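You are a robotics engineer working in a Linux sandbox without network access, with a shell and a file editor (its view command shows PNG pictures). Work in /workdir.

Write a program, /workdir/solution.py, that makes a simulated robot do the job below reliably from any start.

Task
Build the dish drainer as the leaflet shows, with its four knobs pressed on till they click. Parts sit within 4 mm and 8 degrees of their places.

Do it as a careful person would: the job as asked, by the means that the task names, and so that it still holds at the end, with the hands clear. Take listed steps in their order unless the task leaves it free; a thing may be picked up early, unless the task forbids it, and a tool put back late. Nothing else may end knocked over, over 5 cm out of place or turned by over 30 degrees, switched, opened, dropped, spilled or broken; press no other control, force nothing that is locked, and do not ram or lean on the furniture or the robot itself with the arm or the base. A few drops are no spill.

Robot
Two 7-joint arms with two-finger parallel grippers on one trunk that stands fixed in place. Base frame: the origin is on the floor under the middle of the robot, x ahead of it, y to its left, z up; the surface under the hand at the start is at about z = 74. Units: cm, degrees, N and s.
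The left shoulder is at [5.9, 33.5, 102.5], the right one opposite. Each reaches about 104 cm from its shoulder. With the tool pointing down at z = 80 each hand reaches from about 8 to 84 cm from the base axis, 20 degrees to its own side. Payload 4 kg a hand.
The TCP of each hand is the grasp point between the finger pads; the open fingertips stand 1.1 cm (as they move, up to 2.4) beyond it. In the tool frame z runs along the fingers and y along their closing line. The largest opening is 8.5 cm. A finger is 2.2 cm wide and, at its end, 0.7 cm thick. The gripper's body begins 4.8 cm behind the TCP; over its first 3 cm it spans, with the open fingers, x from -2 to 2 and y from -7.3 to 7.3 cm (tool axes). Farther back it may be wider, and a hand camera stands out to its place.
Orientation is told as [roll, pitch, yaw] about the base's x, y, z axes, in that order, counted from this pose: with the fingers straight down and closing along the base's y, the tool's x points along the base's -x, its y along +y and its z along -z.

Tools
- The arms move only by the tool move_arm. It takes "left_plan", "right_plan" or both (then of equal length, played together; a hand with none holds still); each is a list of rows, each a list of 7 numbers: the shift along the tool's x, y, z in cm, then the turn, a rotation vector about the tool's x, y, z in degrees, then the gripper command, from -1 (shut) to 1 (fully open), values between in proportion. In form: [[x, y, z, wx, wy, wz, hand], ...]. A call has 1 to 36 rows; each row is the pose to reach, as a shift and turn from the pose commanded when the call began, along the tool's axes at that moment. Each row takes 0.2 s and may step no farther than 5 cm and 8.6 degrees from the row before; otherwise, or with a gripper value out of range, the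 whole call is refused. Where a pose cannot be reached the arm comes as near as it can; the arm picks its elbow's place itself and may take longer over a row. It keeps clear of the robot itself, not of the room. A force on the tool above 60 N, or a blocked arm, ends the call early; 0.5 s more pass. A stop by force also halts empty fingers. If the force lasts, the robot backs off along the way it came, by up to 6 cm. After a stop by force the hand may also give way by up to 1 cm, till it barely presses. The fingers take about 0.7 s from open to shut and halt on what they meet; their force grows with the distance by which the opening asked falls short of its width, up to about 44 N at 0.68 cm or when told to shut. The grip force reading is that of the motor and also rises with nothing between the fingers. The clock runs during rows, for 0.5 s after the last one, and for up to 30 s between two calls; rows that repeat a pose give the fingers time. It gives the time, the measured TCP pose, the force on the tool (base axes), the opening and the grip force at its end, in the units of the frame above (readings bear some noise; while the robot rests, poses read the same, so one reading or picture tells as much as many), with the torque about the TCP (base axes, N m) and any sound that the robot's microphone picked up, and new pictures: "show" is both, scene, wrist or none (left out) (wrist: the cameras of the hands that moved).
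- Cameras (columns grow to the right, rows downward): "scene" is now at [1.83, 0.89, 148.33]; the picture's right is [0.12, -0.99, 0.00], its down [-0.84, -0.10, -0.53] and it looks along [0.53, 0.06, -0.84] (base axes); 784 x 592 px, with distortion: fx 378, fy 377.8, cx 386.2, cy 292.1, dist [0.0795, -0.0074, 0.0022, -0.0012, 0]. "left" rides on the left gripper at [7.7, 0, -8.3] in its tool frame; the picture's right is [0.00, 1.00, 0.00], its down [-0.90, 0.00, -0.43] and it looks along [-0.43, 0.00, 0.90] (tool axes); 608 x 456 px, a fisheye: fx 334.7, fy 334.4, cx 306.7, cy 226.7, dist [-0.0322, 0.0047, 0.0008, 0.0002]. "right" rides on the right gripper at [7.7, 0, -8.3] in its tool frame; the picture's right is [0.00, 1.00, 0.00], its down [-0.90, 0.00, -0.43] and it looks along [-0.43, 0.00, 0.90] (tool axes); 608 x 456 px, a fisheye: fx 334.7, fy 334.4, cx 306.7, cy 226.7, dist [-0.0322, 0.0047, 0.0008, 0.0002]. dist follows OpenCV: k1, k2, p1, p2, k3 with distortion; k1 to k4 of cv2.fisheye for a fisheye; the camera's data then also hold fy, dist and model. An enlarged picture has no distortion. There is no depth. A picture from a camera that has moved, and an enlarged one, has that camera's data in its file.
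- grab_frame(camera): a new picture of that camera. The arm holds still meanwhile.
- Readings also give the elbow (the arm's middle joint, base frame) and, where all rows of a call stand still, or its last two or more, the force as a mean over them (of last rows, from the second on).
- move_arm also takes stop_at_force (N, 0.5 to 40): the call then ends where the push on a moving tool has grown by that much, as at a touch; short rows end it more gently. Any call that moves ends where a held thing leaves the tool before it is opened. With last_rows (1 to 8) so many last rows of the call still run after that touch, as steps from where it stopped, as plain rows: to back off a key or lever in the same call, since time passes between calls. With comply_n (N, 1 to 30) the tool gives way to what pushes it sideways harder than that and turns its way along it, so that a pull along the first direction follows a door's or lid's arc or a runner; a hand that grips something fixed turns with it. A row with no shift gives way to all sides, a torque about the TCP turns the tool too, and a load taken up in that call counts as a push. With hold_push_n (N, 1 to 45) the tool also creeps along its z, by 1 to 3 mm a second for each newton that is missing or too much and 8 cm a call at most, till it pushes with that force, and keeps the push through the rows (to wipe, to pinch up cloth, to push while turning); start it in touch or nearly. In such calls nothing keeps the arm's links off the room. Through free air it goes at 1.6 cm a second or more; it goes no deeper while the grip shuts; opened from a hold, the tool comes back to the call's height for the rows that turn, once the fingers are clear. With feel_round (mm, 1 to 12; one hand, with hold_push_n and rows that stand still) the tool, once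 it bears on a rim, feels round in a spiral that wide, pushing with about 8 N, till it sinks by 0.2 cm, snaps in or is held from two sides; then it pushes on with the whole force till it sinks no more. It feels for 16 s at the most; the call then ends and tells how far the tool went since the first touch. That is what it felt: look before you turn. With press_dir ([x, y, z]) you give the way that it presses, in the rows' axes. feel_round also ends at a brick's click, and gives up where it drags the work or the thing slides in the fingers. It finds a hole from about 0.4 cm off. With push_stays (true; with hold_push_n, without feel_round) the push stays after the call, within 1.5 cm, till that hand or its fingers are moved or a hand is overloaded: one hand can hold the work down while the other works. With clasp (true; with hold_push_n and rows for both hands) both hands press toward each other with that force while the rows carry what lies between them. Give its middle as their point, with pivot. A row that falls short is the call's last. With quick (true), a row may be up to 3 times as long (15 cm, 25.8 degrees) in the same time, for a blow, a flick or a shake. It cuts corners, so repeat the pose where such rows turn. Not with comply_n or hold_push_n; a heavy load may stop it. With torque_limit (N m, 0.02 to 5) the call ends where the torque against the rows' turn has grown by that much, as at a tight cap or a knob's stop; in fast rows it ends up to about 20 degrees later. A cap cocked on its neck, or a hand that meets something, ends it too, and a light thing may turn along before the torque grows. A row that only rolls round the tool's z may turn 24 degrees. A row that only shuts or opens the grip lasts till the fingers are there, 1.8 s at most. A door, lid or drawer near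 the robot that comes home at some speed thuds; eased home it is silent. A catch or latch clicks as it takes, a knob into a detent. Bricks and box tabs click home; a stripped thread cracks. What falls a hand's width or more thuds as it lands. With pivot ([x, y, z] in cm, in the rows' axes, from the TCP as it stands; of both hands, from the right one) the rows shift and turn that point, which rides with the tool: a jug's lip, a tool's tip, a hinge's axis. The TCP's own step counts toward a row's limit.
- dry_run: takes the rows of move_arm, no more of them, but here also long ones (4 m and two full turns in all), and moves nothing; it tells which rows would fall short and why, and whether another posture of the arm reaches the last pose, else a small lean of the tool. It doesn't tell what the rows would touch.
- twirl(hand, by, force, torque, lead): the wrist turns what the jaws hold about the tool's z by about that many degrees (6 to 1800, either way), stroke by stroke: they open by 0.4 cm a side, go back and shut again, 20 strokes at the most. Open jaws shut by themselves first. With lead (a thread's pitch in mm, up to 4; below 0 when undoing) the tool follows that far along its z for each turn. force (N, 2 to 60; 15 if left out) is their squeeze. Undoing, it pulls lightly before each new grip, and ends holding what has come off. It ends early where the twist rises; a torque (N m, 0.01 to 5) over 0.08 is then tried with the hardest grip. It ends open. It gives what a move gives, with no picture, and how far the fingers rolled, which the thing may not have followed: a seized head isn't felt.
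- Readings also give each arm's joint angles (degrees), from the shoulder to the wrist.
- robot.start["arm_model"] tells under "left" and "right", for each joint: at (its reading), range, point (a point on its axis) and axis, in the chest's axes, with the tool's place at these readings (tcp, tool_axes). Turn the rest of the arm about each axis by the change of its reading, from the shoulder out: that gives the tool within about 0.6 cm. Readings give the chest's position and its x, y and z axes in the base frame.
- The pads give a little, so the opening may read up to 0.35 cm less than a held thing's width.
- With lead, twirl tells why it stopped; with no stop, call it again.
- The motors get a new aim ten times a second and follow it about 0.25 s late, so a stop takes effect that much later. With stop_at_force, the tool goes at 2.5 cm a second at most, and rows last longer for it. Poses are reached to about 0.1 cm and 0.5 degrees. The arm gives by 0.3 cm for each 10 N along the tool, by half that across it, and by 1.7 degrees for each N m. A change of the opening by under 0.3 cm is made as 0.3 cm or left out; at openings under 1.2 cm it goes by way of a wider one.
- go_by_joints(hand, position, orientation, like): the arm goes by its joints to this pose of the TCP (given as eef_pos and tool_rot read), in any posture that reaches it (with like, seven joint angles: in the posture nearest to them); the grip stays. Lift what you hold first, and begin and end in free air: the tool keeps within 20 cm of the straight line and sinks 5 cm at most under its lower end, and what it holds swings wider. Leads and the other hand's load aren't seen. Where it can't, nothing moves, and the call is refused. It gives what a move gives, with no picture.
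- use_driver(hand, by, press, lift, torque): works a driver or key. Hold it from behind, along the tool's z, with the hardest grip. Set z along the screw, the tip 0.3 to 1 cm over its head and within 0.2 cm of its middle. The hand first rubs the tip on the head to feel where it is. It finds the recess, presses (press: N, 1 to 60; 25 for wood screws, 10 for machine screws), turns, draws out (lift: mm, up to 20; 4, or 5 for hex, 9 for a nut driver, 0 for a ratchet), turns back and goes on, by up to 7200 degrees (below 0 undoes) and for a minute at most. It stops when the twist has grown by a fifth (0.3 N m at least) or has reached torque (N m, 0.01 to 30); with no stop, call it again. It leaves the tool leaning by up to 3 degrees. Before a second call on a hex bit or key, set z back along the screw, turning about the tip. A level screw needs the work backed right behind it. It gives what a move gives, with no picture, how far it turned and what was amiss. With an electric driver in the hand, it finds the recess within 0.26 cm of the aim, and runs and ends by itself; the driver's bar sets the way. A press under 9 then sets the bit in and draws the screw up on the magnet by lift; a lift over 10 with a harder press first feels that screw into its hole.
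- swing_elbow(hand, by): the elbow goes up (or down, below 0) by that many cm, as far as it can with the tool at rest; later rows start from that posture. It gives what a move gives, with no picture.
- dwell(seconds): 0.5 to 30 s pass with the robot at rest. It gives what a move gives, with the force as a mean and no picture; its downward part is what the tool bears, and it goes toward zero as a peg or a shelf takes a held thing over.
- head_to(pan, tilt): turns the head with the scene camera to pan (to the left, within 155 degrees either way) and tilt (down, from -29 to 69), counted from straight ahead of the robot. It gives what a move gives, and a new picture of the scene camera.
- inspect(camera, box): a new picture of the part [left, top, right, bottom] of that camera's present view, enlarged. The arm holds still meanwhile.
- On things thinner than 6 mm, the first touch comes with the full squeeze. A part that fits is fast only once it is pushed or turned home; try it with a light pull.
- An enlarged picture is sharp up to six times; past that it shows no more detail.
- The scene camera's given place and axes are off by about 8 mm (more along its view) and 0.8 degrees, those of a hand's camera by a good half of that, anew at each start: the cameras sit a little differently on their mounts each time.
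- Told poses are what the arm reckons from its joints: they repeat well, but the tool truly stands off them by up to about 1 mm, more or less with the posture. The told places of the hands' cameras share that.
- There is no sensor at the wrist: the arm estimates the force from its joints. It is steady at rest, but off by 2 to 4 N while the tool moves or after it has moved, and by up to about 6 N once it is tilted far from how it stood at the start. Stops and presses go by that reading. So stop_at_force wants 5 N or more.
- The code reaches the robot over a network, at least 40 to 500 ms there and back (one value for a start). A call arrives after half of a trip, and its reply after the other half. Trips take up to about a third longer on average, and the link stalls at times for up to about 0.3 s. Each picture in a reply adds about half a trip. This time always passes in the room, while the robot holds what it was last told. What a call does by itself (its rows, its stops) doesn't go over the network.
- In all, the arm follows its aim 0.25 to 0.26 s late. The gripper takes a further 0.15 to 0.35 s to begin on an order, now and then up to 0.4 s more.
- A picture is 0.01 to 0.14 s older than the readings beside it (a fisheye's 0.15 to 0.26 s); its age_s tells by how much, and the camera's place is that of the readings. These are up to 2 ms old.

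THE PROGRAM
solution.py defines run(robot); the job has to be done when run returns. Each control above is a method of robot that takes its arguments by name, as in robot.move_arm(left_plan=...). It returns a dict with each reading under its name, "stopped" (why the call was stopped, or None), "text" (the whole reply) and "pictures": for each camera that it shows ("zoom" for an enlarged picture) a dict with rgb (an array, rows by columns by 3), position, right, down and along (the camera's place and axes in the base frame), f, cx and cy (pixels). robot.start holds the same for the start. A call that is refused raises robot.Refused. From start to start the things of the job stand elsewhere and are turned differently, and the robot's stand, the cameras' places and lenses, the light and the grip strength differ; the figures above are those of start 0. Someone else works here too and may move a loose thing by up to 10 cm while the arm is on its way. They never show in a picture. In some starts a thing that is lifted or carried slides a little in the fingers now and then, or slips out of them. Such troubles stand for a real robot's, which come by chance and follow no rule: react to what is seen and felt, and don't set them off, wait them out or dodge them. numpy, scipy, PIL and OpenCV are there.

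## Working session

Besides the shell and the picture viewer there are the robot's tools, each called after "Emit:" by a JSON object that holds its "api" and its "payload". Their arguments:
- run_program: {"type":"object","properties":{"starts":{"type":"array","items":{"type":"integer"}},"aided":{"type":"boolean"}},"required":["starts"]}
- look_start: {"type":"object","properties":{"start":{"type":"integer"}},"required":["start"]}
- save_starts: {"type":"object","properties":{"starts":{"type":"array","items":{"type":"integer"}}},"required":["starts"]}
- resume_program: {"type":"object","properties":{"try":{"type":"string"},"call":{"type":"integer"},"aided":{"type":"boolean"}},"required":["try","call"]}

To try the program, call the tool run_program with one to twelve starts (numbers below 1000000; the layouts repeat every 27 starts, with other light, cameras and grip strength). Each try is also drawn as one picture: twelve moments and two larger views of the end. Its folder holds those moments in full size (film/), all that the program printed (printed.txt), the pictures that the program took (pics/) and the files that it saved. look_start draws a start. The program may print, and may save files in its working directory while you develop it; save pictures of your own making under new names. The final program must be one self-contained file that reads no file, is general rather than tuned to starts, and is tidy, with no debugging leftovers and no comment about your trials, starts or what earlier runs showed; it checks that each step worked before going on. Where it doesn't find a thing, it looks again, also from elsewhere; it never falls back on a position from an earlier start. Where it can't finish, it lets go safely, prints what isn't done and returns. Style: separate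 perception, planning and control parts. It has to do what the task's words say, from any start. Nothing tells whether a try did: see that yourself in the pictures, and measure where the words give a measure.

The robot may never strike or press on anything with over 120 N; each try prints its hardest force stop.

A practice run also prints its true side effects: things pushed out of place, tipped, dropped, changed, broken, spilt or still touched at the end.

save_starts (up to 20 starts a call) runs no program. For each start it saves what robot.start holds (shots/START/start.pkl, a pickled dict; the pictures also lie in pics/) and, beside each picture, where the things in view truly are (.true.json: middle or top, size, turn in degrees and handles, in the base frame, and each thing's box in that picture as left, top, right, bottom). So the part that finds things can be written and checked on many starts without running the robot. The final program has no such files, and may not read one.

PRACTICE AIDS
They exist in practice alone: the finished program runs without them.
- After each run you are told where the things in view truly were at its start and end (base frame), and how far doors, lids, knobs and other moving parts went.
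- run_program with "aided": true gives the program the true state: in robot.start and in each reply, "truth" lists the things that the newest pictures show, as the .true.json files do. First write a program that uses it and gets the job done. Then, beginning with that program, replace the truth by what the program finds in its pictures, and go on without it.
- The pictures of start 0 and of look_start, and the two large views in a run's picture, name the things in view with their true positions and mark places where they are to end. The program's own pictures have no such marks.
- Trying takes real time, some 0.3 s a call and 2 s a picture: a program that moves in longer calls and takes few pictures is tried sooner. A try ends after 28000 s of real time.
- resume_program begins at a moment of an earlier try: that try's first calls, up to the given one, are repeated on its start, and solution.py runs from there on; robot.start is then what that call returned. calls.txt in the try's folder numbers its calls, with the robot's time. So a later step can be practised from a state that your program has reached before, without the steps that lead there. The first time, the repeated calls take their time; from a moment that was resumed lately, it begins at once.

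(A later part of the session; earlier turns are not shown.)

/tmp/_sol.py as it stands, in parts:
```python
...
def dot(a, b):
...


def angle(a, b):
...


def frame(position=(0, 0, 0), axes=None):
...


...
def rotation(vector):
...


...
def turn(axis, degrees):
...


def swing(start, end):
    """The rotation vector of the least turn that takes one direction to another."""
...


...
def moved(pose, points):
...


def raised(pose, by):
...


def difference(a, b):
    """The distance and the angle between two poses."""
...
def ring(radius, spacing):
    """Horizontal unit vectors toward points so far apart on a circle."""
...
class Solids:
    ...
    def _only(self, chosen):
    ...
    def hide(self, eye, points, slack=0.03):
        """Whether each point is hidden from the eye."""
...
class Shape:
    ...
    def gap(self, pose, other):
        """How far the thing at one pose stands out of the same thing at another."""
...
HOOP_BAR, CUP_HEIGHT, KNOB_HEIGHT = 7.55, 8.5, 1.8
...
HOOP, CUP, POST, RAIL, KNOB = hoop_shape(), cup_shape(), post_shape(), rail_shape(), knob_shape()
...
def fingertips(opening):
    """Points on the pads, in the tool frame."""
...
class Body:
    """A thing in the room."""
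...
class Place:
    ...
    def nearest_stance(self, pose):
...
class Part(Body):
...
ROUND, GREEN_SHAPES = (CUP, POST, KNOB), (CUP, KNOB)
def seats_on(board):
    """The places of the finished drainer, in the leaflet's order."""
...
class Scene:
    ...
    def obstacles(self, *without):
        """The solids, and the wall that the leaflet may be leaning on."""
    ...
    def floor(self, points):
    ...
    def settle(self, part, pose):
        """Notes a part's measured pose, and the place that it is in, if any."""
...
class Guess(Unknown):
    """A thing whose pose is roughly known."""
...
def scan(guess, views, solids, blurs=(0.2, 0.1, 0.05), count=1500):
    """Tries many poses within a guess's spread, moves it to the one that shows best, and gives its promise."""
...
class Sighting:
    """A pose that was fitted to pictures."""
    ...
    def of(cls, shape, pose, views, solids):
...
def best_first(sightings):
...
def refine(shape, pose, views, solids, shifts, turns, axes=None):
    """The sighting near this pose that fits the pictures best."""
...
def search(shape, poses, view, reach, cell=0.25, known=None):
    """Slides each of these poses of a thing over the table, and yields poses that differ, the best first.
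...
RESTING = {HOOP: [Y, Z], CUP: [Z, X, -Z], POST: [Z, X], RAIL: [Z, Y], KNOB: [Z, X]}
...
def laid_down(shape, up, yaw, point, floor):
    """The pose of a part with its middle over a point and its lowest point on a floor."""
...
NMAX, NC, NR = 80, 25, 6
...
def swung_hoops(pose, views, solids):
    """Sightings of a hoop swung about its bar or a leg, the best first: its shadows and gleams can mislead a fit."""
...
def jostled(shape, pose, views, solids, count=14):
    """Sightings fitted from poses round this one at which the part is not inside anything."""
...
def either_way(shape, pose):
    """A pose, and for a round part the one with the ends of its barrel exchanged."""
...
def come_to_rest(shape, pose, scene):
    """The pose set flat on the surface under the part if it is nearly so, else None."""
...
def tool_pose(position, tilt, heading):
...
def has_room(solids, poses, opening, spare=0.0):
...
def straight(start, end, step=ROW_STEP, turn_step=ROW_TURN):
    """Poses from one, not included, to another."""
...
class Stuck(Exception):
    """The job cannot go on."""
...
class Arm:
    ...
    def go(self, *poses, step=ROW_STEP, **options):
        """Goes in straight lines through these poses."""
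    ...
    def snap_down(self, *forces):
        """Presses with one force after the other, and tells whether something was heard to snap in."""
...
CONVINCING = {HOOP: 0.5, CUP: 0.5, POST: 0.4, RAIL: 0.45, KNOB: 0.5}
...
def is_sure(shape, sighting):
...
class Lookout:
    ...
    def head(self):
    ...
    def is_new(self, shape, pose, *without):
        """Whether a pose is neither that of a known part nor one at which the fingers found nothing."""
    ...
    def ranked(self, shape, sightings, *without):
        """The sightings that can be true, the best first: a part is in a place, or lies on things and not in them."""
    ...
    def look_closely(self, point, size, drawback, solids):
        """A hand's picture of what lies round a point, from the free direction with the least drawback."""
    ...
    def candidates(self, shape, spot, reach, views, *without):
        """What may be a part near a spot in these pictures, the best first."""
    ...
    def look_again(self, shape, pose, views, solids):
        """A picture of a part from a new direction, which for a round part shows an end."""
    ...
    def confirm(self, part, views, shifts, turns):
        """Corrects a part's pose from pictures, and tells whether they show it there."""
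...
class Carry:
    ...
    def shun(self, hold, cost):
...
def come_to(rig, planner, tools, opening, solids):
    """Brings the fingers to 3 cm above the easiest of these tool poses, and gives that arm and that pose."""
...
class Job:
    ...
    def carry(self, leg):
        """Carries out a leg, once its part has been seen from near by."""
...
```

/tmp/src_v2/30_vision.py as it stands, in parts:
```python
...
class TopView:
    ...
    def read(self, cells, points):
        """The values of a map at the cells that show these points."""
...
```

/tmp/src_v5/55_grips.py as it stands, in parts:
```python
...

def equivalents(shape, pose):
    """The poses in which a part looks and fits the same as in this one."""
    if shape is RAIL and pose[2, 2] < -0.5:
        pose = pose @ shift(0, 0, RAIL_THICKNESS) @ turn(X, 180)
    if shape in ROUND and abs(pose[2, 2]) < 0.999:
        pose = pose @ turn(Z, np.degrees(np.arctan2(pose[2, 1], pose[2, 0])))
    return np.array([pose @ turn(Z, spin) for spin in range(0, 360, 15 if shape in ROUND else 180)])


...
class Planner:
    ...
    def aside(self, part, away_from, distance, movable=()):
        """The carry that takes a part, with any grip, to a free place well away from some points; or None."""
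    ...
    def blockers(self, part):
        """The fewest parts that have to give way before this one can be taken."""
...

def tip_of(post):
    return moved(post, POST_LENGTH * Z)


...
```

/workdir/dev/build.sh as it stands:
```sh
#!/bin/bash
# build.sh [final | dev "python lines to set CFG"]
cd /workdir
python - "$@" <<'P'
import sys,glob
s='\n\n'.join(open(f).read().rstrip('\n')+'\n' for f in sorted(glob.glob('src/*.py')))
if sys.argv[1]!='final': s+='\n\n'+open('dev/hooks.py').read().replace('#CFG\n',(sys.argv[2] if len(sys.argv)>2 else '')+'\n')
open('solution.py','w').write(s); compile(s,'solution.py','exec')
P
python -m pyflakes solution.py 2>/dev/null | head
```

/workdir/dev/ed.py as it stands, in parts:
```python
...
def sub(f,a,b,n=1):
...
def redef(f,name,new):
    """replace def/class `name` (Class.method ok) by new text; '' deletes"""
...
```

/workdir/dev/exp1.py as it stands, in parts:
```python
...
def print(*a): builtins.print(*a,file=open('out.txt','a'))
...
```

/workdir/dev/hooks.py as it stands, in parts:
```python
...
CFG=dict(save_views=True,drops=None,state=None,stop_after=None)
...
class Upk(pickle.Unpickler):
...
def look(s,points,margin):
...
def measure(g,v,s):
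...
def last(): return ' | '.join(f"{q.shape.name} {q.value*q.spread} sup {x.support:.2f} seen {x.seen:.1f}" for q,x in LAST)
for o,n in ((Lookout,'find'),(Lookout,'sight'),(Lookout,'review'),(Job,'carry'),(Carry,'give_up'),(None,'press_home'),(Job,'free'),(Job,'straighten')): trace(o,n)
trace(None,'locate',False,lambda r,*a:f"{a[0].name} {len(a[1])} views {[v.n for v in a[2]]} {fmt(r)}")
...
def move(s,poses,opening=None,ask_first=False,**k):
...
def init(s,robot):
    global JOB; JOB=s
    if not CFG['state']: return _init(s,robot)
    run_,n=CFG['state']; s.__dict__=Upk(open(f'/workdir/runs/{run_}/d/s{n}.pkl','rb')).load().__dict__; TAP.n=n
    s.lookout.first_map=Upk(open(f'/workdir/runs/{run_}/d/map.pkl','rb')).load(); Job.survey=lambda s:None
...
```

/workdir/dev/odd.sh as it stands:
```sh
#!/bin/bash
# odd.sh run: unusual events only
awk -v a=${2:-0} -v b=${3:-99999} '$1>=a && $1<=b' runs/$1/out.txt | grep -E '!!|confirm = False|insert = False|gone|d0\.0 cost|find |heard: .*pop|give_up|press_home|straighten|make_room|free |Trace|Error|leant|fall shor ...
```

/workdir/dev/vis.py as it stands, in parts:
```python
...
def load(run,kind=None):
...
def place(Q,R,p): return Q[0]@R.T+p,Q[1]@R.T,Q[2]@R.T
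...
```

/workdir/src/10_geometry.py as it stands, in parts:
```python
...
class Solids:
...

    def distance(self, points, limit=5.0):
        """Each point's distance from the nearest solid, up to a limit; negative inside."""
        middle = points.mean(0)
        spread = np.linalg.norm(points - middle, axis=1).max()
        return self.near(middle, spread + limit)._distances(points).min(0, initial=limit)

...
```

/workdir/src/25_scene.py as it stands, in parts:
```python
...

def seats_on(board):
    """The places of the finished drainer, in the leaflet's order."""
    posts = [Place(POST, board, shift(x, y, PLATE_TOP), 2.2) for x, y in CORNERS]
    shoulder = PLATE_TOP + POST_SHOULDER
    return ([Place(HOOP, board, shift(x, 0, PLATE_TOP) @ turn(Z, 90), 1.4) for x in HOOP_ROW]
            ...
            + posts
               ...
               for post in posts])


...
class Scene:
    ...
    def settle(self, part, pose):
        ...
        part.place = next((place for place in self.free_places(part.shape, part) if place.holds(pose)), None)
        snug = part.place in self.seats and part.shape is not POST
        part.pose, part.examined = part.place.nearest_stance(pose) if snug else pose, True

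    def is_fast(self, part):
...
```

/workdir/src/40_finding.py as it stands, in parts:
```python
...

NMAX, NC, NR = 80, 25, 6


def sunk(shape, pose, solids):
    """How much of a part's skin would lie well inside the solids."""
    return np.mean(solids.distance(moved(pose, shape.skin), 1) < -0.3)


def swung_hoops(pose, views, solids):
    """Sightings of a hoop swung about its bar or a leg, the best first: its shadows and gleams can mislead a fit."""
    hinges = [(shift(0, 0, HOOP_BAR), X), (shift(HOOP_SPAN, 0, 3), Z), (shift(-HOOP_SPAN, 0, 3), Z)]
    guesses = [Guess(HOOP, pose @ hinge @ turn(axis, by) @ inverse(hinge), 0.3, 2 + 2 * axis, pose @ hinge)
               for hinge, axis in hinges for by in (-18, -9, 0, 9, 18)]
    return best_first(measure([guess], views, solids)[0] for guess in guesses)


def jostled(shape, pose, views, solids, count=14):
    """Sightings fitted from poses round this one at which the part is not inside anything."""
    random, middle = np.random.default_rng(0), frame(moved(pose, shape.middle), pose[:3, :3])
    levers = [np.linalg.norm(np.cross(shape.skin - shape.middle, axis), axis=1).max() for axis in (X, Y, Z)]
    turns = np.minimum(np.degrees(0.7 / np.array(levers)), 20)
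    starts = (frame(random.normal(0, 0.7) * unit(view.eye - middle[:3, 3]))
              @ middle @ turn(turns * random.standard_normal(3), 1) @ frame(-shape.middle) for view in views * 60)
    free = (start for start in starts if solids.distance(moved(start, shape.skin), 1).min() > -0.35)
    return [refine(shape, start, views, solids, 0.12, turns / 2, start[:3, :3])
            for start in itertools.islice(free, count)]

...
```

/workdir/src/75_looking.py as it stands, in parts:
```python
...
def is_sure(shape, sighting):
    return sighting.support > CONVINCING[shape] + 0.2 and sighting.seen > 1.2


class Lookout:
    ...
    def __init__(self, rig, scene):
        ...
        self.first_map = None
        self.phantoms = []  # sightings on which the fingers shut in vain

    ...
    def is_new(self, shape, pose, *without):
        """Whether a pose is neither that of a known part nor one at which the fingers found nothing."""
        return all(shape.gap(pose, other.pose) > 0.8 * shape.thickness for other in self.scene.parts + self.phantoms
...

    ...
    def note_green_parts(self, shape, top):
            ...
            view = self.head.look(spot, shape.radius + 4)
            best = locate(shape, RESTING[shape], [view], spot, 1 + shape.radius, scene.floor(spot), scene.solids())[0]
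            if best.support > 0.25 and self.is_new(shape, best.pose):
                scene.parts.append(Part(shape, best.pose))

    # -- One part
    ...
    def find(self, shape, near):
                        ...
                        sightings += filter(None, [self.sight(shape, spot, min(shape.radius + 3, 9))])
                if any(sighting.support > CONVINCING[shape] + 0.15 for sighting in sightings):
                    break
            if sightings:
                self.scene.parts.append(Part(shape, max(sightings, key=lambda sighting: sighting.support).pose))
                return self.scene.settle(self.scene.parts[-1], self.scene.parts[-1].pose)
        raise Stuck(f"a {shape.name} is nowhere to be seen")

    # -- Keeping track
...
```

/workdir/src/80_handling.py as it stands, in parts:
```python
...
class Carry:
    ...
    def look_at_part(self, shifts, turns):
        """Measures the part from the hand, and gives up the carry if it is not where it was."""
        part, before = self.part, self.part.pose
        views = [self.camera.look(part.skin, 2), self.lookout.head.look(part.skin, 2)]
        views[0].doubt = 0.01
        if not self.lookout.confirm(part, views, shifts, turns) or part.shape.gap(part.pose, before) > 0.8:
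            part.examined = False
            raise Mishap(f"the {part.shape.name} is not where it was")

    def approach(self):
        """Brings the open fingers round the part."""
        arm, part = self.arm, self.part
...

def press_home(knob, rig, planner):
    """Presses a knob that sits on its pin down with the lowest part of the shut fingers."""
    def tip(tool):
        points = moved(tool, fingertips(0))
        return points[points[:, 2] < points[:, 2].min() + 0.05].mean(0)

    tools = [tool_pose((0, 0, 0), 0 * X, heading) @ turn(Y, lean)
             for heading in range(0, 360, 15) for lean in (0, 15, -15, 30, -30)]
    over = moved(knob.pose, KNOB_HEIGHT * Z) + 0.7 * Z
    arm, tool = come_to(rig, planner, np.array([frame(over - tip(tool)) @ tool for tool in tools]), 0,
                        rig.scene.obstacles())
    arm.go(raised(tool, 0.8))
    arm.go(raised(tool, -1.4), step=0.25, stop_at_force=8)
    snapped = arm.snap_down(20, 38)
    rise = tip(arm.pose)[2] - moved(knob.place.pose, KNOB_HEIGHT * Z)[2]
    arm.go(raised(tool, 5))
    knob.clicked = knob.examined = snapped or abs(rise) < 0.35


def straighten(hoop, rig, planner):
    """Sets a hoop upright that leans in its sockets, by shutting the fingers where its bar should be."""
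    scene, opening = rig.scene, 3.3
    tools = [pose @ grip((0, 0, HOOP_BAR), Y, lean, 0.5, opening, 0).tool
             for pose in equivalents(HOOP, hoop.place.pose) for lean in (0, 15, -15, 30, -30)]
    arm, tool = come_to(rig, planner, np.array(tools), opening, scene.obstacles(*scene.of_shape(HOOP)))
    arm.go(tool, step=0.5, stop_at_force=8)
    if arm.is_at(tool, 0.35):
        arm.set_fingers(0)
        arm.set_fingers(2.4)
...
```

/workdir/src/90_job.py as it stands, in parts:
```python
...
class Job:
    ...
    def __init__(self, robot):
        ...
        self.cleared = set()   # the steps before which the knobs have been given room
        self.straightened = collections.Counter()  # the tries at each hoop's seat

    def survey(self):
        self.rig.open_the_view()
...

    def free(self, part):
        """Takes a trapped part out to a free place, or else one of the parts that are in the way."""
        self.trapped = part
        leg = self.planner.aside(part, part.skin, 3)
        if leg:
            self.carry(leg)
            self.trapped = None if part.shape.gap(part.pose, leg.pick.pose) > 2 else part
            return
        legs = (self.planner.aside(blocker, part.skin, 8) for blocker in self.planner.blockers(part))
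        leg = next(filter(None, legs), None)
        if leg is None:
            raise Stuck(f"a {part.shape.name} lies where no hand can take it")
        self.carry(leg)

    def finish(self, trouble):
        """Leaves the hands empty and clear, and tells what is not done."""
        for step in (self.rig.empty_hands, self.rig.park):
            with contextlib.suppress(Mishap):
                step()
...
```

View /workdir/dev/o.png

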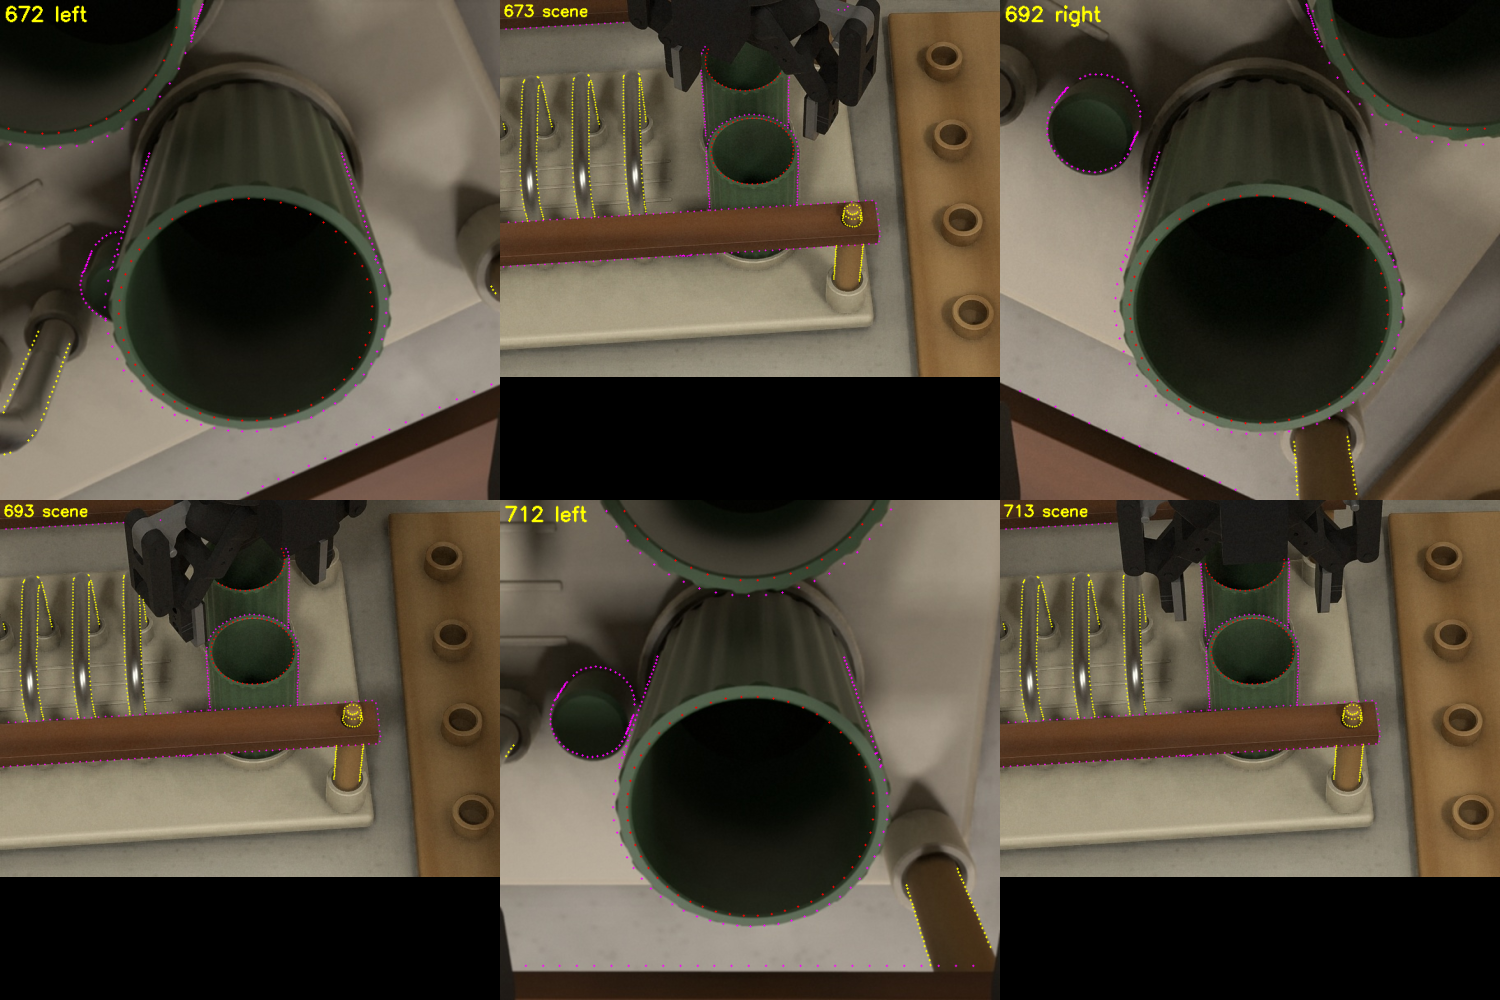

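```bash
cd /workdir; grep -E "^ *(67[0-6]|71[2-6])\b" runs/021_start132/calls.txt | cut -c1-330; awk '$1>=716' runs/021_start132/out.txt | grep -E "move_arm|carry Leg" | sed -E 's/ +/ /g; s/\[err[^]]*\] t[0-9]+\]//' | cut -c1-150 | head -24; grep -h "met something" runs/0{17,18,19,20,21}_*/out.txt -c | tr '\n' ' '
```

```text
670 943.4 s dry_run
671 948.6 s move_arm
672 948.6 s inspect
673 948.8 s inspect
674 953.4 s move_arm
675 955.9 s move_arm
676 956.9 s move_arm
712 1069.5 s inspect
713 1069.6 s inspect
714 1073.1 s move_arm
715 1075.7 s move_arm
716 1076.6 s move_arm
 727 1628 carry Leg(cup [51.62 0.11 79.82] tilt 0.0  placed right grip 0 tilt 0/0 -> [39.5 18. 73.97] d0.0 cost 4.5)
 733 1666 > move_arm {'stop_at_force': 10} [51.68, 0.16, 85.21] [1.2, 0.0, 2.5] ["stopped in row 9 (right hand): the force on the tool changed by as m
 747 1732 carry Leg(cup [51.62 0.11 79.82] tilt 0.0  placed left grip 0 tilt 0/0 -> [39.5 18. 73.97] d0.0 cost 4.5)
 753 1765 > move_arm {'stop_at_force': 10} [51.67, -0.03, 85.24] [0.5, 0.0, 0.7] ["stopped in row 10 (left hand): the force on the tool changed by as 
 765 1827 carry Leg(cup [51.62 0.11 79.82] tilt 0.0  placed right grip 0 tilt 0/0 -> [39.5 18. 73.97] d0.0 cost 4.6)
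 772 1860 > move_arm {'stop_at_force': 10} [51.68, 0.17, 85.23] [1.6, -1.1, 2.6] ["stopped in row 10 (right hand): the force on the tool changed by as
 786 1935 carry Leg(cup [51.62 0.11 79.82] tilt 0.0  placed left grip 0 tilt 0/0 -> [39.5 18. 73.97] d0.0 cost 4.6)
 793 1969 > move_arm {} [51.57, 0.2, 88.53] [-0.6, 0.0, 0.3] ['left hand out of reach, approached as far as the arm can: row 17 (row 17: joint 6, 7 at
 794 1971 > move_arm {} [51.62, 0.25, 88.53] [-0.4, 0.0, -0.1] ['left hand out of reach, approached as far as the arm can: row 1 (row 1: joint 6, 7 at
 795 1972 > move_arm {'stop_at_force': 10} [51.59, 0.3, 88.21] [-1.0, 0.1, 0.2] ['left hand out of reach, approached as far as the arm can: row 2 (row
 796 1972 > move_arm {} [51.33, 0.28, 91.7] [-0.9, -0.2, -0.2] ['left hand out of reach, approached as far as the arm can: row 2 (row 2: joint 6, 7 at
 814 2059 carry Leg(cup [51.62 0.11 79.82] tilt 0.0  placed right grip 0 tilt 0/0 -> [39.5 18. 73.97] d0.0 cost 4.6)
 824 2092 > move_arm {'stop_at_force': 10} [51.67, 0.12, 85.24] [1.5, 0.0, 3.4] ["stopped in row 10 (right hand): the force on the tool changed by as 
 838 2161 carry Leg(cup [51.62 0.11 79.82] tilt 0.0  placed left grip 0 tilt 0/0 -> [39.5 18. 73.97] d0.0 cost 4.6)
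 847 2188 > move_arm {} [51.57, 0.25, 88.51] [0.2, 1.1, -0.9] ['left hand out of reach, approached as far as the arm can: row 13 (row 13: joint 6, 7 a
 848 2189 > move_arm {'stop_at_force': 10} [51.58, 0.34, 88.17] [0.2, 0.6, -0.2] ['left hand out of reach, approached as far as the arm can: row 2 (ro
 849 2190 > move_arm {} [51.35, 0.34, 91.7] [-0.9, -0.4, -0.6] ['left hand out of reach, approached as far as the arm can: row 2 (row 2: joint 6, 7 at
 867 2263 carry Leg(cup [51.62 0.11 79.82] tilt 0.0  placed right grip 0 tilt 0/0 -> [39.5 18. 73.97] d0.0 cost 4.7)
 877 2291 > move_arm {'stop_at_force': 10} [51.69, 0.15, 85.24] [2.0, -0.7, 3.8] ["stopped in row 10 (right hand): the force on the tool changed by as
 891 2354 carry Leg(cup [51.62 0.11 79.82] tilt 0.0  placed left grip 2 tilt 15/15 -> [39.5 18. 73.97] d0.0 cost 4.8)
 897 2375 > move_arm {'stop_at_force': 10} [51.63, 0.87, 85.36] [2.0, 0.3, 2.2] ["stopped in row 9 (left hand): the force on the tool changed by as mu
 909 2440 carry Leg(cup [51.62 0.11 79.82] tilt 0.0  placed right grip 2 tilt 15/15 -> [39.5 18. 73.97] d0.0 cost 4.8)
 915 2460 > move_arm {'stop_at_force': 10} [51.65, 0.86, 85.34] [2.3, 0.4, 3.9] ["stopped in row 9 (right hand): the force on the tool changed by as m
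 929 2528 carry Leg(cup [51.62 0.11 79.82] tilt 0.0  placed left grip 2 tilt 15/15 -> [39.5 18. 73.97] d0.0 cost 4.9)
0 0 0 0 0 0 0 0 0 1 0 1 0 0 0 0 0 0 0 0 0 0 2 0 0 0 0 2 0 0 0 0 0 0 0 0 0 40 
```

```bash
cd /workdir; cat > solution.py <<'E'
import cv2
def run(robot):
    print({k:v for k,v in robot.start.items() if k.startswith('left')})
    for i,(c,b) in enumerate((('scene',[300,200,480,335]),('left',[0,0,608,456]),('right',[200,100,420,300]))):
        r=robot.inspect(camera=c,box=b); cv2.imwrite(f'z{i}.png',r['pictures']['zoom']['rgb'][...,::-1])
    r=robot.move_arm(left_plan=[[0,0,.1*k,0,0,0,0.765] for k in range(1,6)],show='none'); print(r['text'])
E
```

```text
(no output)
```

Emit:
{"api": "resume_program", "payload": {"try": "021_start132", "call": 675, "aided": true}}

```text
start 132: the program ran to its end; ended at 958 s after 4 calls; force stops 0; side effects: drainer cup is still touched; drainer rail is still touched; picture: runs/022_start132/film.png
truly, at the start (base frame, cm): drip board middle [54.8, 8.6, 75.9], turned -87.0 degrees; plate hoop middle [48.1, 51.7, 79.3], turned -93.0 degrees; plate hoop middle [47.9, 47.2, 79.3], turned -93.0 degrees; plate hoop middle [47.6, 42.7, 79.3], turned -93.0 degrees; plate hoop middle [47.4, 38.2, 79.3], turned -93.0 degrees; plate hoop middle [47.2, 33.7, 79.3], turned -93.0 degrees; cutlery cup middle [58.2, 51.8, 79.4], turned 85.0 degrees; cutlery cup middle [59.5, 31.9, 79.4], turned -156.0 degrees; corner post middle [44.4, -13.5, 80.2], turned -90.0 degrees; corner post middle [51.4, -13.5, 80.2], turned -90.0 degrees; corner post middle [58.4, -13.5, 80.2], turned -90.0 degrees; corner post middle [65.4, -13.5, 80.2], turned -90.0 degrees; side rail middle [54.9, -26.0, 76.5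], turned 0.0 degrees; side rail middle [54.9, -31.8, 76.5], turned 0.0 degrees; post knob middle [74.3, -16.0, 74.9], turned -111.0 degrees; post knob middle [39.1, -17.4, 76.1], turned -70.0 degrees
truly, at the end (base frame, cm): drip board middle [54.8, 8.6, 75.9], turned -87.0 degrees; plate hoop middle [54.2, 20.4, 79.7], turned -87.0 degrees; plate hoop middle [54.3, 17.2, 79.7], turned -87.0 degrees; plate hoop middle [54.4, 14.0, 79.7], turned -87.0 degrees; plate hoop middle [54.7, 10.8, 79.7], turned -86.0 degrees; plate hoop middle [54.8, 7.5, 79.7], turned -87.0 degrees; cutlery cup middle [51.6, 0.1, 79.8], turned 20.0 degrees; cutlery cup middle [58.9, 0.5, 79.9], turned 172.0 degrees; corner post middle [44.8, 21.9, 80.6], turned -72.0 degrees; corner post middle [63.2, 22.9, 80.6], turned -58.0 degrees; corner post middle [46.2, -5.7, 80.6], turned -72.0 degrees; corner post middle [64.7, -4.7, 80.6], turned -87.0 degrees; side rail middle [63.9, 9.2, 83.9], turned -87.0 degrees; side rail middle [45.5, 8.2, 84.0], turned 93.0 degrees; post knob middle [74.3, -16.0, 74.9], turned -111.0 degrees; post knob middle [63.2, 22.9, 85.3], turned -37.0 degrees
{'left_eef_pos': [51.65, 0.18, 85.27], 'left_tool_rot': [-0.1, -0.2, -87.2], 'left_wrist_force': [0.4, -0.4, 1.1], 'left_wrist_torque': [0.14, 0.01, -0.07], 'left_grip_width': 7.56, 'left_grasp_force': 0.6, 'left_joint angles': [33.4, 44.4, -3.8, 77.1, 2.9, 58.4, -130.4], 'left_elbow': [30.9, 17.28, 132.6], "left joints allow a turn about the tool's z of": [340.0, -80.0]}
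time: 957.9
left_eef_pos: [51.69, 0.11, 85.18]
left_tool_rot: [-0.3, 0.0, -87.2]
left_wrist_force: [1.0, 0.4, 6.4]
left_wrist_torque: [0.09, 0.26, -0.14]
left_grip_width: 7.6
left_grasp_force: 2.5
left_joint angles: [33.5, 44.8, -3.7, 76.6, 2.9, 59.0, -130.4]
left_elbow: [31.0, 17.1, 132.4]
right_eef_pos: [41.97, -47.99, 104.06]
right_tool_rot: [-0.2, -29.9, 90.0]
right_wrist_force: [2.7, -1.0, 2.2]
right_wrist_torque: [-0.04, 0.52, 0.14]
right_grip_width: 8.47
right_grasp_force: 0.1
right_joint angles: [-66.9, 30.4, -43.0, 83.3, -6.6, 87.0, -63.2]
right_elbow: [13.5, -52.51, 139.0]
left joints allow a turn about the tool's z of: [340.0, -80.0]
chest position: [0.0, -0.0, 102.49]
chest axes: [[1.0, 0.0, 0.0001], [0.0, 1.0, 0.0], [-0.0001, 0.0, 1.0]]
head pan, tilt: [0.0, 57.9]
```

```bash
cd /workdir; cat > /tmp/e3.py <<'E'
exec(open('/workdir/dev/ed.py').read())
import ast
s=open('/workdir/src/55_grips.py').read(); n=[n for n in ast.parse(s).body if getattr(n,'name','')=='equivalents'][0]
eq='\n'.join(s.split('\n')[n.lineno-1:n.end_lineno]); redef('55','equivalents','')
sub('25','def seats_on(board):',eq+'\n\n\ndef seats_on(board):')
sub('25','''        snug = part.place in self.seats and part.shape is not POST
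        part.pose, part.examined = part.place.nearest_stance(pose) if snug else pose, True
''','''        part.pose, part.examined = pose, True
        if part.place in self.seats and part.shape is not POST:
            twins = equivalents(part.shape, part.place.nearest_stance(pose))
            part.pose = min(twins, key=lambda twin: difference(twin, pose)[1])
''')
sub('10','''    def distance(self, points''','''    def above(self, height):
        """The solids that reach higher than this."""
        return self._only(self.poses[:, 2, 3] + dot(np.abs(self.poses[:, 2, :3]), self.halves) > height)

    def distance(self, points''')
# looking
sub('75','''    return sighting.support > CONVINCING[shape] + 0.2 and sighting.seen > 1.2
''','''    return sighting.support > CONVINCING[shape] + 0.1 and (sighting.support - 0.35) * sighting.seen > 0.6
''')
redef('75','Lookout.sight','''
    def first_looks(self, spot, size, solids):
        """A hand's picture of a spot from above, and the head's from before or after, as the arms hide less."""
        around, before = spot + np.vstack([0 * Z, size / 2 * ring(1, 1)]), self.head.look(spot, size + 1)
        close = self.look_closely(spot, size, lambda way: angle(way, Z) / 40, solids)
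        return [close, min((self.head.look(spot, size + 1), before),
                           key=lambda view: view.robot_solids.hide(view.eye, around).sum())]

    def sight(self, shape, spot, reach, *without):
        """The best sighting of a part near a spot from three or more close views, or None if it does not convince."""
        solids = self.scene.solids(*without)
        views = self.first_looks(spot, shape.radius + min(reach, 5), solids)
        sightings = self.candidates(shape, spot, reach, views, *without)
        for count in range(3):
            if not sightings or sightings[0].support < CONVINCING[shape] - 0.15:
                return None
            if count == 0 or not sightings[0].end_seen:
                views.append(self.look_again(shape, sightings[0].pose, views, solids))
                sightings = self.ranked(shape, [refine(shape, pose, views, solids, 0.3, 4) for sighting in sightings[:3]
                                                for pose in either_way(shape, sighting.pose)], *without)
        if sightings and sightings[0].support < 0.78:
            pose = sightings[0].pose
            sightings += jostled(shape, pose, views, solids) + (swung_hoops(pose, views, solids) if shape is HOOP else [])
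        best = next(iter(self.ranked(shape, sightings, *without)), None)
        if best is None or best.support < CONVINCING[shape]:
            return None
        rested = come_to_rest(shape, best.pose, self.scene)
        return best if rested is None else refine(shape, rested, views, solids, (0.1, 0.1, 0), (0, 0, 2))
''')
sub('75','''                if any(sighting.support > CONVINCING[shape] + 0.15 for sighting in sightings):
''','''                if any(is_sure(shape, sighting) for sighting in sightings):
''')
sub('75','''                self.scene.parts.append(Part(shape, max(sightings, key=lambda sighting: sighting.support).pose))
                return self.scene.settle(self.scene.parts[-1], self.scene.parts[-1].pose)
        raise Stuck(f"a {shape.name} is nowhere to be seen")
''','''                part = Part(shape, best_first(sightings)[0].pose)
                self.scene.parts.append(part)
                return self.scene.settle(part, part.pose)
        raise Stuck(f"no {shape.name} is left in sight that a hand can take")

    def dismiss(self, part):
        """Strikes a part that cannot be taken from the scene, so that the search for one goes on elsewhere."""
        self.scene.parts.remove(part)
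        self.phantoms.append(Body(part.shape, part.pose))
''')
sub('75','self.phantoms = []  # sightings on which the fingers shut in vain','self.phantoms = []  # sightings that the fingers could not take')
sub('75','nor one at which the fingers found nothing."""','nor that of a phantom."""')
# locate constants
redef('40','locate','''
def sunk(shape, pose, solids):
    """How much of a part's skin would lie well inside the solids."""
    return np.mean(solids.distance(moved(pose, shape.skin), 1) < -0.3)


def locate(shape, ups, views, spot, reach, floor, solids, known=None):
    """Sightings of a part near a spot with one of these directions up, the best first."""
    step = np.degrees((0.7 if len(ups) <= 3 else 1.3) / max(shape.radius, 2.5))
    poses = [laid_down(shape, up, yaw, spot, floor) for up in ups
             for yaw in ([0] if shape in ROUND and abs(up[2]) > 0.99 else np.arange(0, 360, step))]
    guesses = []
    for view in views:
        sight = rotation(swing(Z, view.eye - spot))
        rough = itertools.islice(search(shape, poses, view, reach, min(0.25, shape.radius / 10), known), 80)
        free = itertools.islice((pose for pose in rough if sunk(shape, pose, solids) < 0.25), 25)
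        guesses += [Guess(shape, pose, (0.35, 0.35, 1.0), min(step, 10), frame(moved(pose, shape.middle), sight))
                    for pose in free]
    guesses.sort(key=lambda guess: -scan(guess, views, solids, (0.2, 0.1), 250))
    fitted = [measure([guess], views, solids)[0].pose for guess in guesses[:6]]
    return best_first(best_first(Sighting.of(shape, way, views, solids) for way in either_way(shape, pose))[0]
                      for pose in fitted)
''')
sub('40','''NMAX, NC, NR = 80, 25, 6


def sunk(shape, pose, solids):
    """How much of a part's skin would lie well inside the solids."""
    return np.mean(solids.distance(moved(pose, shape.skin), 1) < -0.3)


''','')
sub('75','''            best = locate(shape, RESTING[shape], [view], spot, 1 + shape.radius, scene.floor(spot), scene.solids())[0]
            if best.support > 0.25 and self.is_new(shape, best.pose):
                scene.parts.append(Part(shape, best.pose))
''','''            found = locate(shape, RESTING[shape], [view], spot, 1 + shape.radius, scene.floor(spot), scene.solids())
            if found and found[0].support > 0.25 and self.is_new(shape, found[0].pose):
                scene.parts.append(Part(shape, found[0].pose))
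''')
# handling
sub('80','''        views[0].doubt = 0.01
        if not self.lookout.confirm(part, views, shifts, turns) or part.shape.gap(part.pose, before) > 0.8:
            part.examined = False
''','''        views[0].doubt = 0.01
        if Sighting.of(part.shape, before, views, self.scene.solids(part)).seen < 0.25:
            return
        if not self.lookout.confirm(part, views, shifts, turns) or part.shape.gap(part.pose, before) > 0.8:
            self.shun(self.leg.pick, 2)
            part.examined = False
''')
sub('80','"""Measures the part from the hand, and gives up the carry if it is not where it was."""','"""Measures the part unless it is hidden, and gives up the carry if it is not where it was."""')
redef('80','press_home','''
def press_home(knob, rig, planner):
    """Presses a knob that sits on its pin down with the shut fingers."""
    over = moved(knob.pose, KNOB_HEIGHT * Z) + 0.7 * Z
    arm, tool = come_to(rig, planner, pokes(over, (0, 15, -15, 30, -30)), 0, rig.scene.obstacles())
    arm.go(raised(tool, 0.8))
    arm.go(raised(tool, -1.4), step=0.25, stop_at_force=8)
    snapped = arm.snap_down(20, 38)
    rise = lowest_tip(arm.pose)[2] - moved(knob.place.pose, KNOB_HEIGHT * Z)[2]
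    arm.go(raised(tool, 5))
    knob.clicked = knob.examined = snapped or abs(rise) < 0.35


def drag(part, rig, planner):
    """Draws a part that no grip fits a little into the open, by pressing the shut fingers on it; tells if it can."""
    way, tools = drag_plan(part, rig.scene)
    try:
        arm, tool = come_to(rig, planner, tools, 0, rig.scene.obstacles(part))
    except Mishap:
        return False
    arm.go(raised(tool, 0.6))
    if not arm.go(raised(tool, -0.6), step=0.15, stop_at_force=6):
        arm.press_down(7, straight(arm.pose, frame(way) @ arm.pose, 0.15))
    arm.go(raised(arm.pose, 0.6), step=0.15)
    arm.go(raised(arm.pose, 5))
    part.examined = False
    return True
''')
redef('70','Arm.press_down','''
    def press_down(self, force, poses=None, **options):
        """Pushes down with a force, standing still or following these poses."""
        down = [float(c) for c in -Z @ self.pose[:3, :3]]
        self.move(poses or [self.pose] * 3, hold_push_n=force, press_dir=down, **options)
''')
sub('55','''def tip_of(post):''','''def lowest_tip(tool):
    """The middle of the lowest part of the shut fingers."""
    points = moved(tool, fingertips(0))
    return points[points[:, 2] < points[:, 2].min() + 0.05].mean(0)


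def pokes(point, leans):
    """Tool poses at which the shut fingers touch a point from above."""
    tools = [tool_pose((0, 0, 0), 0 * X, heading) @ turn(Y, lean) for heading in range(0, 360, 15) for lean in leans]
    return np.array([frame(point - lowest_tip(tool)) @ tool for tool in tools])


def drag_plan(part, scene):
    """The short shift that frees a part best from what it lies against, and tool poses that can draw it so."""
    skin, solids = part.skin, scene.obstacles(part)
    beside = solids.above(skin[:, 2].min() + 0.3)
    rolls = part.shape in ROUND and abs(part.pose[2, 2]) < 0.5

    def openness(way):
        gaps = [beside.distance(skin + share * way, 3) for share in (0, 0.5, 1)]
        return gaps[-1].mean() if min(gap.min() for gap in gaps) > min(gaps[0].min(), 0) - 0.1 else -np.inf

    way = max((1.2 if rolls else 2.5) * ring(1, 1), key=openness)
    if openness(way) < openness(0 * way) + 0.05:
        return way, np.zeros((0, 4, 4))
    core = part.solids.poses[np.argmax(part.solids.halves.prod(1))]
    column = core[:3, 3] + np.arange(0, 6, 0.02)[:, None] * Z
    top = column[np.argmax(part.solids.distance(column) > 0)]
    return way, np.array([tool for tool in pokes(top, (0,)) if has_room(solids, [frame(way) @ tool], 0)]).reshape(-1, 4, 4)


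def tip_of(post):''')
redef('90','Job.free','''
    def free(self, part):
        """Takes a trapped part out to a free place, or else a part that is in its way, or else drags it out."""
        self.trapped = part
        leg = self.planner.aside(part, part.skin, 3)
        if leg:
            self.carry(leg)
            self.trapped = None if part.shape.gap(part.pose, leg.pick.pose) > 2 else part
            return
        legs = (self.planner.aside(blocker, part.skin, 8) for blocker in self.planner.blockers(part))
        leg = next(filter(None, legs), None)
        if leg:
            return self.carry(leg)
        self.trapped = None
        self.drags[part.shape] += 1
        if self.drags[part.shape] > 6 or not drag(part, self.rig, self.planner):
            self.lookout.dismiss(part)
''')
sub('90','''        self.straightened = collections.Counter()  # the tries at each hoop's seat
''','''        self.straightened = collections.Counter()  # the tries at each hoop's seat
        self.drags = collections.Counter()         # the tries to drag out a part of each shape
''')
E
python /tmp/e3.py; dev/build.sh final; grep -n "is_possible\|press_down" src/* dev/hooks.py; grep -n "free \|Stuck" runs/021_start110/out.txt | cut -c1-150 | tail -3; ls runs/021_start110/d/s*.pkl | sed 's/.*\/s//' | sort -n | tail -3
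```

```text
src/70_rig.py:108:    def press_down(self, force, poses=None, **options):
src/70_rig.py:117:            self.press_down(force)
src/80_handling.py:158:            arm.press_down(10, feel_round=4)
src/80_handling.py:163:            arm.press_down(12, comply_n=2)
src/80_handling.py:223:        arm.press_down(7, straight(arm.pose, frame(way) @ arm.pose, 0.15))
118: 402   711   free post [60.42 27.15 74.73] tilt 90.0 [err [-0.08 -0.05 -0.07] t90]
136: 463   811   free post [35.07 -2.64 74.73] tilt 90.0 [err [ 0.07 -0.04 -0.07] t90]
137: 463   823   free !! Stuck a post lies where no hand can take it
396.pkl
425.pkl
457.pkl
```

```bash
cd /workdir; cat > /tmp/e4.py <<'E'
exec(open('/workdir/dev/ed.py').read())
redef('55','drag_plan','''
def way_into_the_open(part, scene):
    """The short shift that frees a part best from what it lies against, or None."""
    skin = part.skin
    beside = scene.obstacles(part).above(skin[:, 2].min() + 0.3)
    rolls = part.shape in ROUND and abs(part.pose[2, 2]) < 0.5

    def openness(way):
        gaps = [beside.distance(skin + share * way, 3) for share in (0, 0.5, 1)]
        return gaps[-1].mean() if min(gap.min() for gap in gaps) > min(gaps[0].min(), 0) - 0.1 else -np.inf

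    way = max((1.2 if rolls else 2.5) * ring(1, 1), key=openness)
    return way if openness(way) > openness(0 * way) + 0.05 else None


def crests(part):
    """Points along the top of a part, those near its middle first."""
    solids, found = part.solids, []
    for pose, half, share in ((*solid, share) for solid in zip(solids.poses, solids.halves) for share in (0, 0.6, -0.6)):
        column = pose[:3, 3] + share * half.max() * pose[:3, np.argmax(half)] + np.arange(0, 9, 0.02)[:, None] * Z
        found += [column[np.argmax(solids.distance(column) > 0)]] * bool(half.max() > 1)
    return sorted(found, key=lambda point: np.linalg.norm((point - part.middle)[:2]))
''')
redef('80','drag','''
def drag(part, rig, planner):
    """Draws a part a little into the open with the shut fingers pressed on it, and tells whether they got there."""
    way, solids = way_into_the_open(part, rig.scene), rig.scene.obstacles(part)
    for crest in crests(part) if way is not None else ():
        tools = [tool for tool in pokes(crest, [0]) if has_room(solids, [frame(way) @ tool], 0)]
        try:
            arm, tool = come_to(rig, planner, np.reshape(tools, (-1, 4, 4)), 0, solids)
        except Mishap:
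            continue
        part.examined = False
        arm.go(raised(tool, 0.6))
        if not arm.go(raised(tool, -0.9), step=0.15, stop_at_force=6):
            arm.press_down(7, straight(arm.pose, frame(way) @ arm.pose, 0.15))
        arm.go(raised(arm.pose, 0.6), step=0.15)
        arm.go(raised(arm.pose, 5))
        return True
    return False
''')
sub('dev/hooks.py',"run_,n=CFG['state']; s.__dict__=Upk(open(f'/workdir/runs/{run_}/d/s{n}.pkl','rb')).load().__dict__; TAP.n=n","s.drags=collections.Counter(); run_,n=CFG['state']; s.__dict__.update(Upk(open(f'/workdir/runs/{run_}/d/s{n}.pkl','rb')).load().__dict__); TAP.n=n")
sub('dev/hooks.py',"(Job,'straighten'))","(Job,'straighten'),(None,'drag'),(Lookout,'dismiss'))")
sub('dev/odd.sh',"straighten|","straighten|drag|dismiss|")
E
python /tmp/e4.py; dev/build.sh dev "CFG.update(state=('021_start110',457),stop_after=lambda j:j.scene.due is not POST)"; awk '$1>=425' runs/021_start110/out.txt | grep -v locate | sed -E 's/ +/ /g' | cut -c1-150
```

```text
 leaflet [75.47 10.34 86.91] tilt 0.0
 hoop tray [44.01 39.39 75.14] tilt 0.0
 post tray [ 44.9 -22.8 75.29] tilt 0.0
 cup [54.01 29.35 78.93] tilt 0.1 [err [ 0.21 0.15 -0.47] t0]
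 cup [32.72 57.71 77.8 ] tilt 0.1 [err [ 0.02 0.21 -0.4 ] t0]
 knob [ 43.32 -40.65 74.96] tilt 88.8 [err [0.02 0.05 0.06] t0]
 knob [ 53.7 -37.32 74.57] tilt 88.2 [err [10.4 3.38 -0.33] t0]
 knob [28.1 10.8 74.5] tilt 1.2 [err [ 0.1 -0. -0.4] t0]
 knob [ 48.23 -19.99 76.17] tilt 85.9 [err [ 4.93 20.71 1.27] t0] bare 625
 425 751 confirm = True post [ 37.88 -18.65 75.83] tilt 89.5 [err [-0.12 0.05 -0.17] t90] post [-0.01 0.08 -0.28 -0.62 0. -0.26] sup 0.62 seen 1.8
 431 759 carry Leg(post [ 37.88 -18.65 75.92] tilt 90.0 [err [-0.12 0.05 -0.08] t90] right grip 15 tilt 30/60 -> [56.61 -6.57 75.54] d2.2 cost 9.3)
 431 760 find_swing = from [-80. 50. -84. 82. 19. 90. -91.] to [ 4. 10. 16. 118. -36. 64. -59.] stages 2
 438 768 confirm = True post [ 38.02 -18.63 75.91] tilt 89.8 [err [ 0.02 0.07 -0.09] t90] post [ 0.15 0.02 -0.01 -0.19 0. -0.16] sup 0.77 seen 1.8
 442 772 confirm = True post [ 38.02 -18.74 75.89] tilt 89.7 [err [ 0.02 -0.04 -0.11] t90] post [-0. -0.11 -0.03 -0.15 0. 0.03] sup 0.63 seen 1.4
 444 775 take = width 1.56
 451 786 measure_in_hand = post [56.51 -6.54 83.92] tilt 0.4 [err [0.01 0.06 0.02] t0] post [-0.07 0. -0.02 -0.18 0.03 -0.31] sup 0.72 seen 1.6 | boar
 453 790 > move_arm {'stop_at_force': 8} [57.54, -8.22, 81.05] [-4.8, 2.4, 0.0] ["stopped in row 13 (right hand): the force on the tool changed by as 
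 453 790 insert = True off [0.04 0.03 0. ] click False
 457 794 confirm = True post [56.64 -6.56 80.57] tilt 0.1 [err [-0.06 0.04 -0.03] t0] placed post [-0.01 -0.04 0. 0.1 0.05 0. ] sup 0.78 seen 1.5
 463 811 free post [35.07 -2.64 74.73] tilt 90.0 [err [ 0.07 -0.04 -0.07] t90]
 463 823 free !! Stuck a post lies where no hand can take it
 463 823 END
```

Emit:
{"api": "resume_program", "payload": {"try": "021_start110", "call": 457, "aided": true}}

```text
start 110: the program ran to its end; ended at 801 s after 141 calls; force stops 0; side effects: none; picture: runs/023_start110/film.png
truly, at the start (base frame, cm): drip board middle [48.0, 7.6, 75.9], turned -93.0 degrees; plate hoop middle [37.7, 48.2, 79.3], turned -88.0 degrees; plate hoop middle [37.9, 43.7, 79.3], turned -88.0 degrees; plate hoop middle [38.1, 39.2, 79.3], turned -88.0 degrees; plate hoop middle [38.3, 34.7, 79.3], turned -88.0 degrees; plate hoop middle [38.5, 30.2, 79.3], turned -88.0 degrees; cutlery cup middle [32.7, 57.5, 78.2], turned 124.0 degrees; cutlery cup middle [53.8, 29.2, 79.4], turned 36.0 degrees; corner post middle [34.4, -13.8, 80.2], turned -91.0 degrees; corner post middle [41.4, -13.8, 80.2], turned -91.0 degrees; corner post middle [48.4, -13.9, 80.2], turned -91.0 degrees; corner post middle [55.4, -14.0, 80.2], turned -91.0 degrees; side rail middle [44.8, -26.4, 76.5], turned -1.0 degrees; side rail middle [44.8, -32.2, 76.5], turned -1.0 degrees; post knob middle [28.0, 10.8, 74.9], turned -25.0 degrees; post knob middle [43.3, -40.7, 74.9], turned 172.0 degrees
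truly, at the end (base frame, cm): drip board middle [48.0, 7.6, 75.9], turned -93.0 degrees; plate hoop middle [48.6, 19.4, 79.7], turned -93.0 degrees; plate hoop middle [48.4, 16.2, 79.7], turned -93.0 degrees; plate hoop middle [48.2, 13.0, 79.7], turned -92.0 degrees; plate hoop middle [48.1, 9.8, 79.7], turned -93.0 degrees; plate hoop middle [47.9, 6.6, 79.7], turned -92.0 degrees; cutlery cup middle [44.1, -0.5, 79.8], turned 170.0 degrees; cutlery cup middle [51.3, -0.8, 79.8], turned 9.0 degrees; corner post middle [38.2, -5.8, 80.6], turned 149.0 degrees; corner post middle [57.9, 21.0, 80.6], turned -63.0 degrees; corner post middle [56.7, -6.6, 80.6], turned -97.0 degrees; corner post middle [39.5, 21.9, 80.6], turned -48.0 degrees; side rail middle [44.8, -26.4, 76.5], turned -1.0 degrees; side rail middle [44.8, -32.2, 76.5], turned -1.0 degrees; post knob middle [28.0, 10.8, 74.9], turned -25.0 degrees; post knob middle [43.3, -40.7, 74.9], turned 172.0 degrees
Not done: 2 x rail, 4 x knob. Stopped because dev stop.
calls 598 secs 241
```

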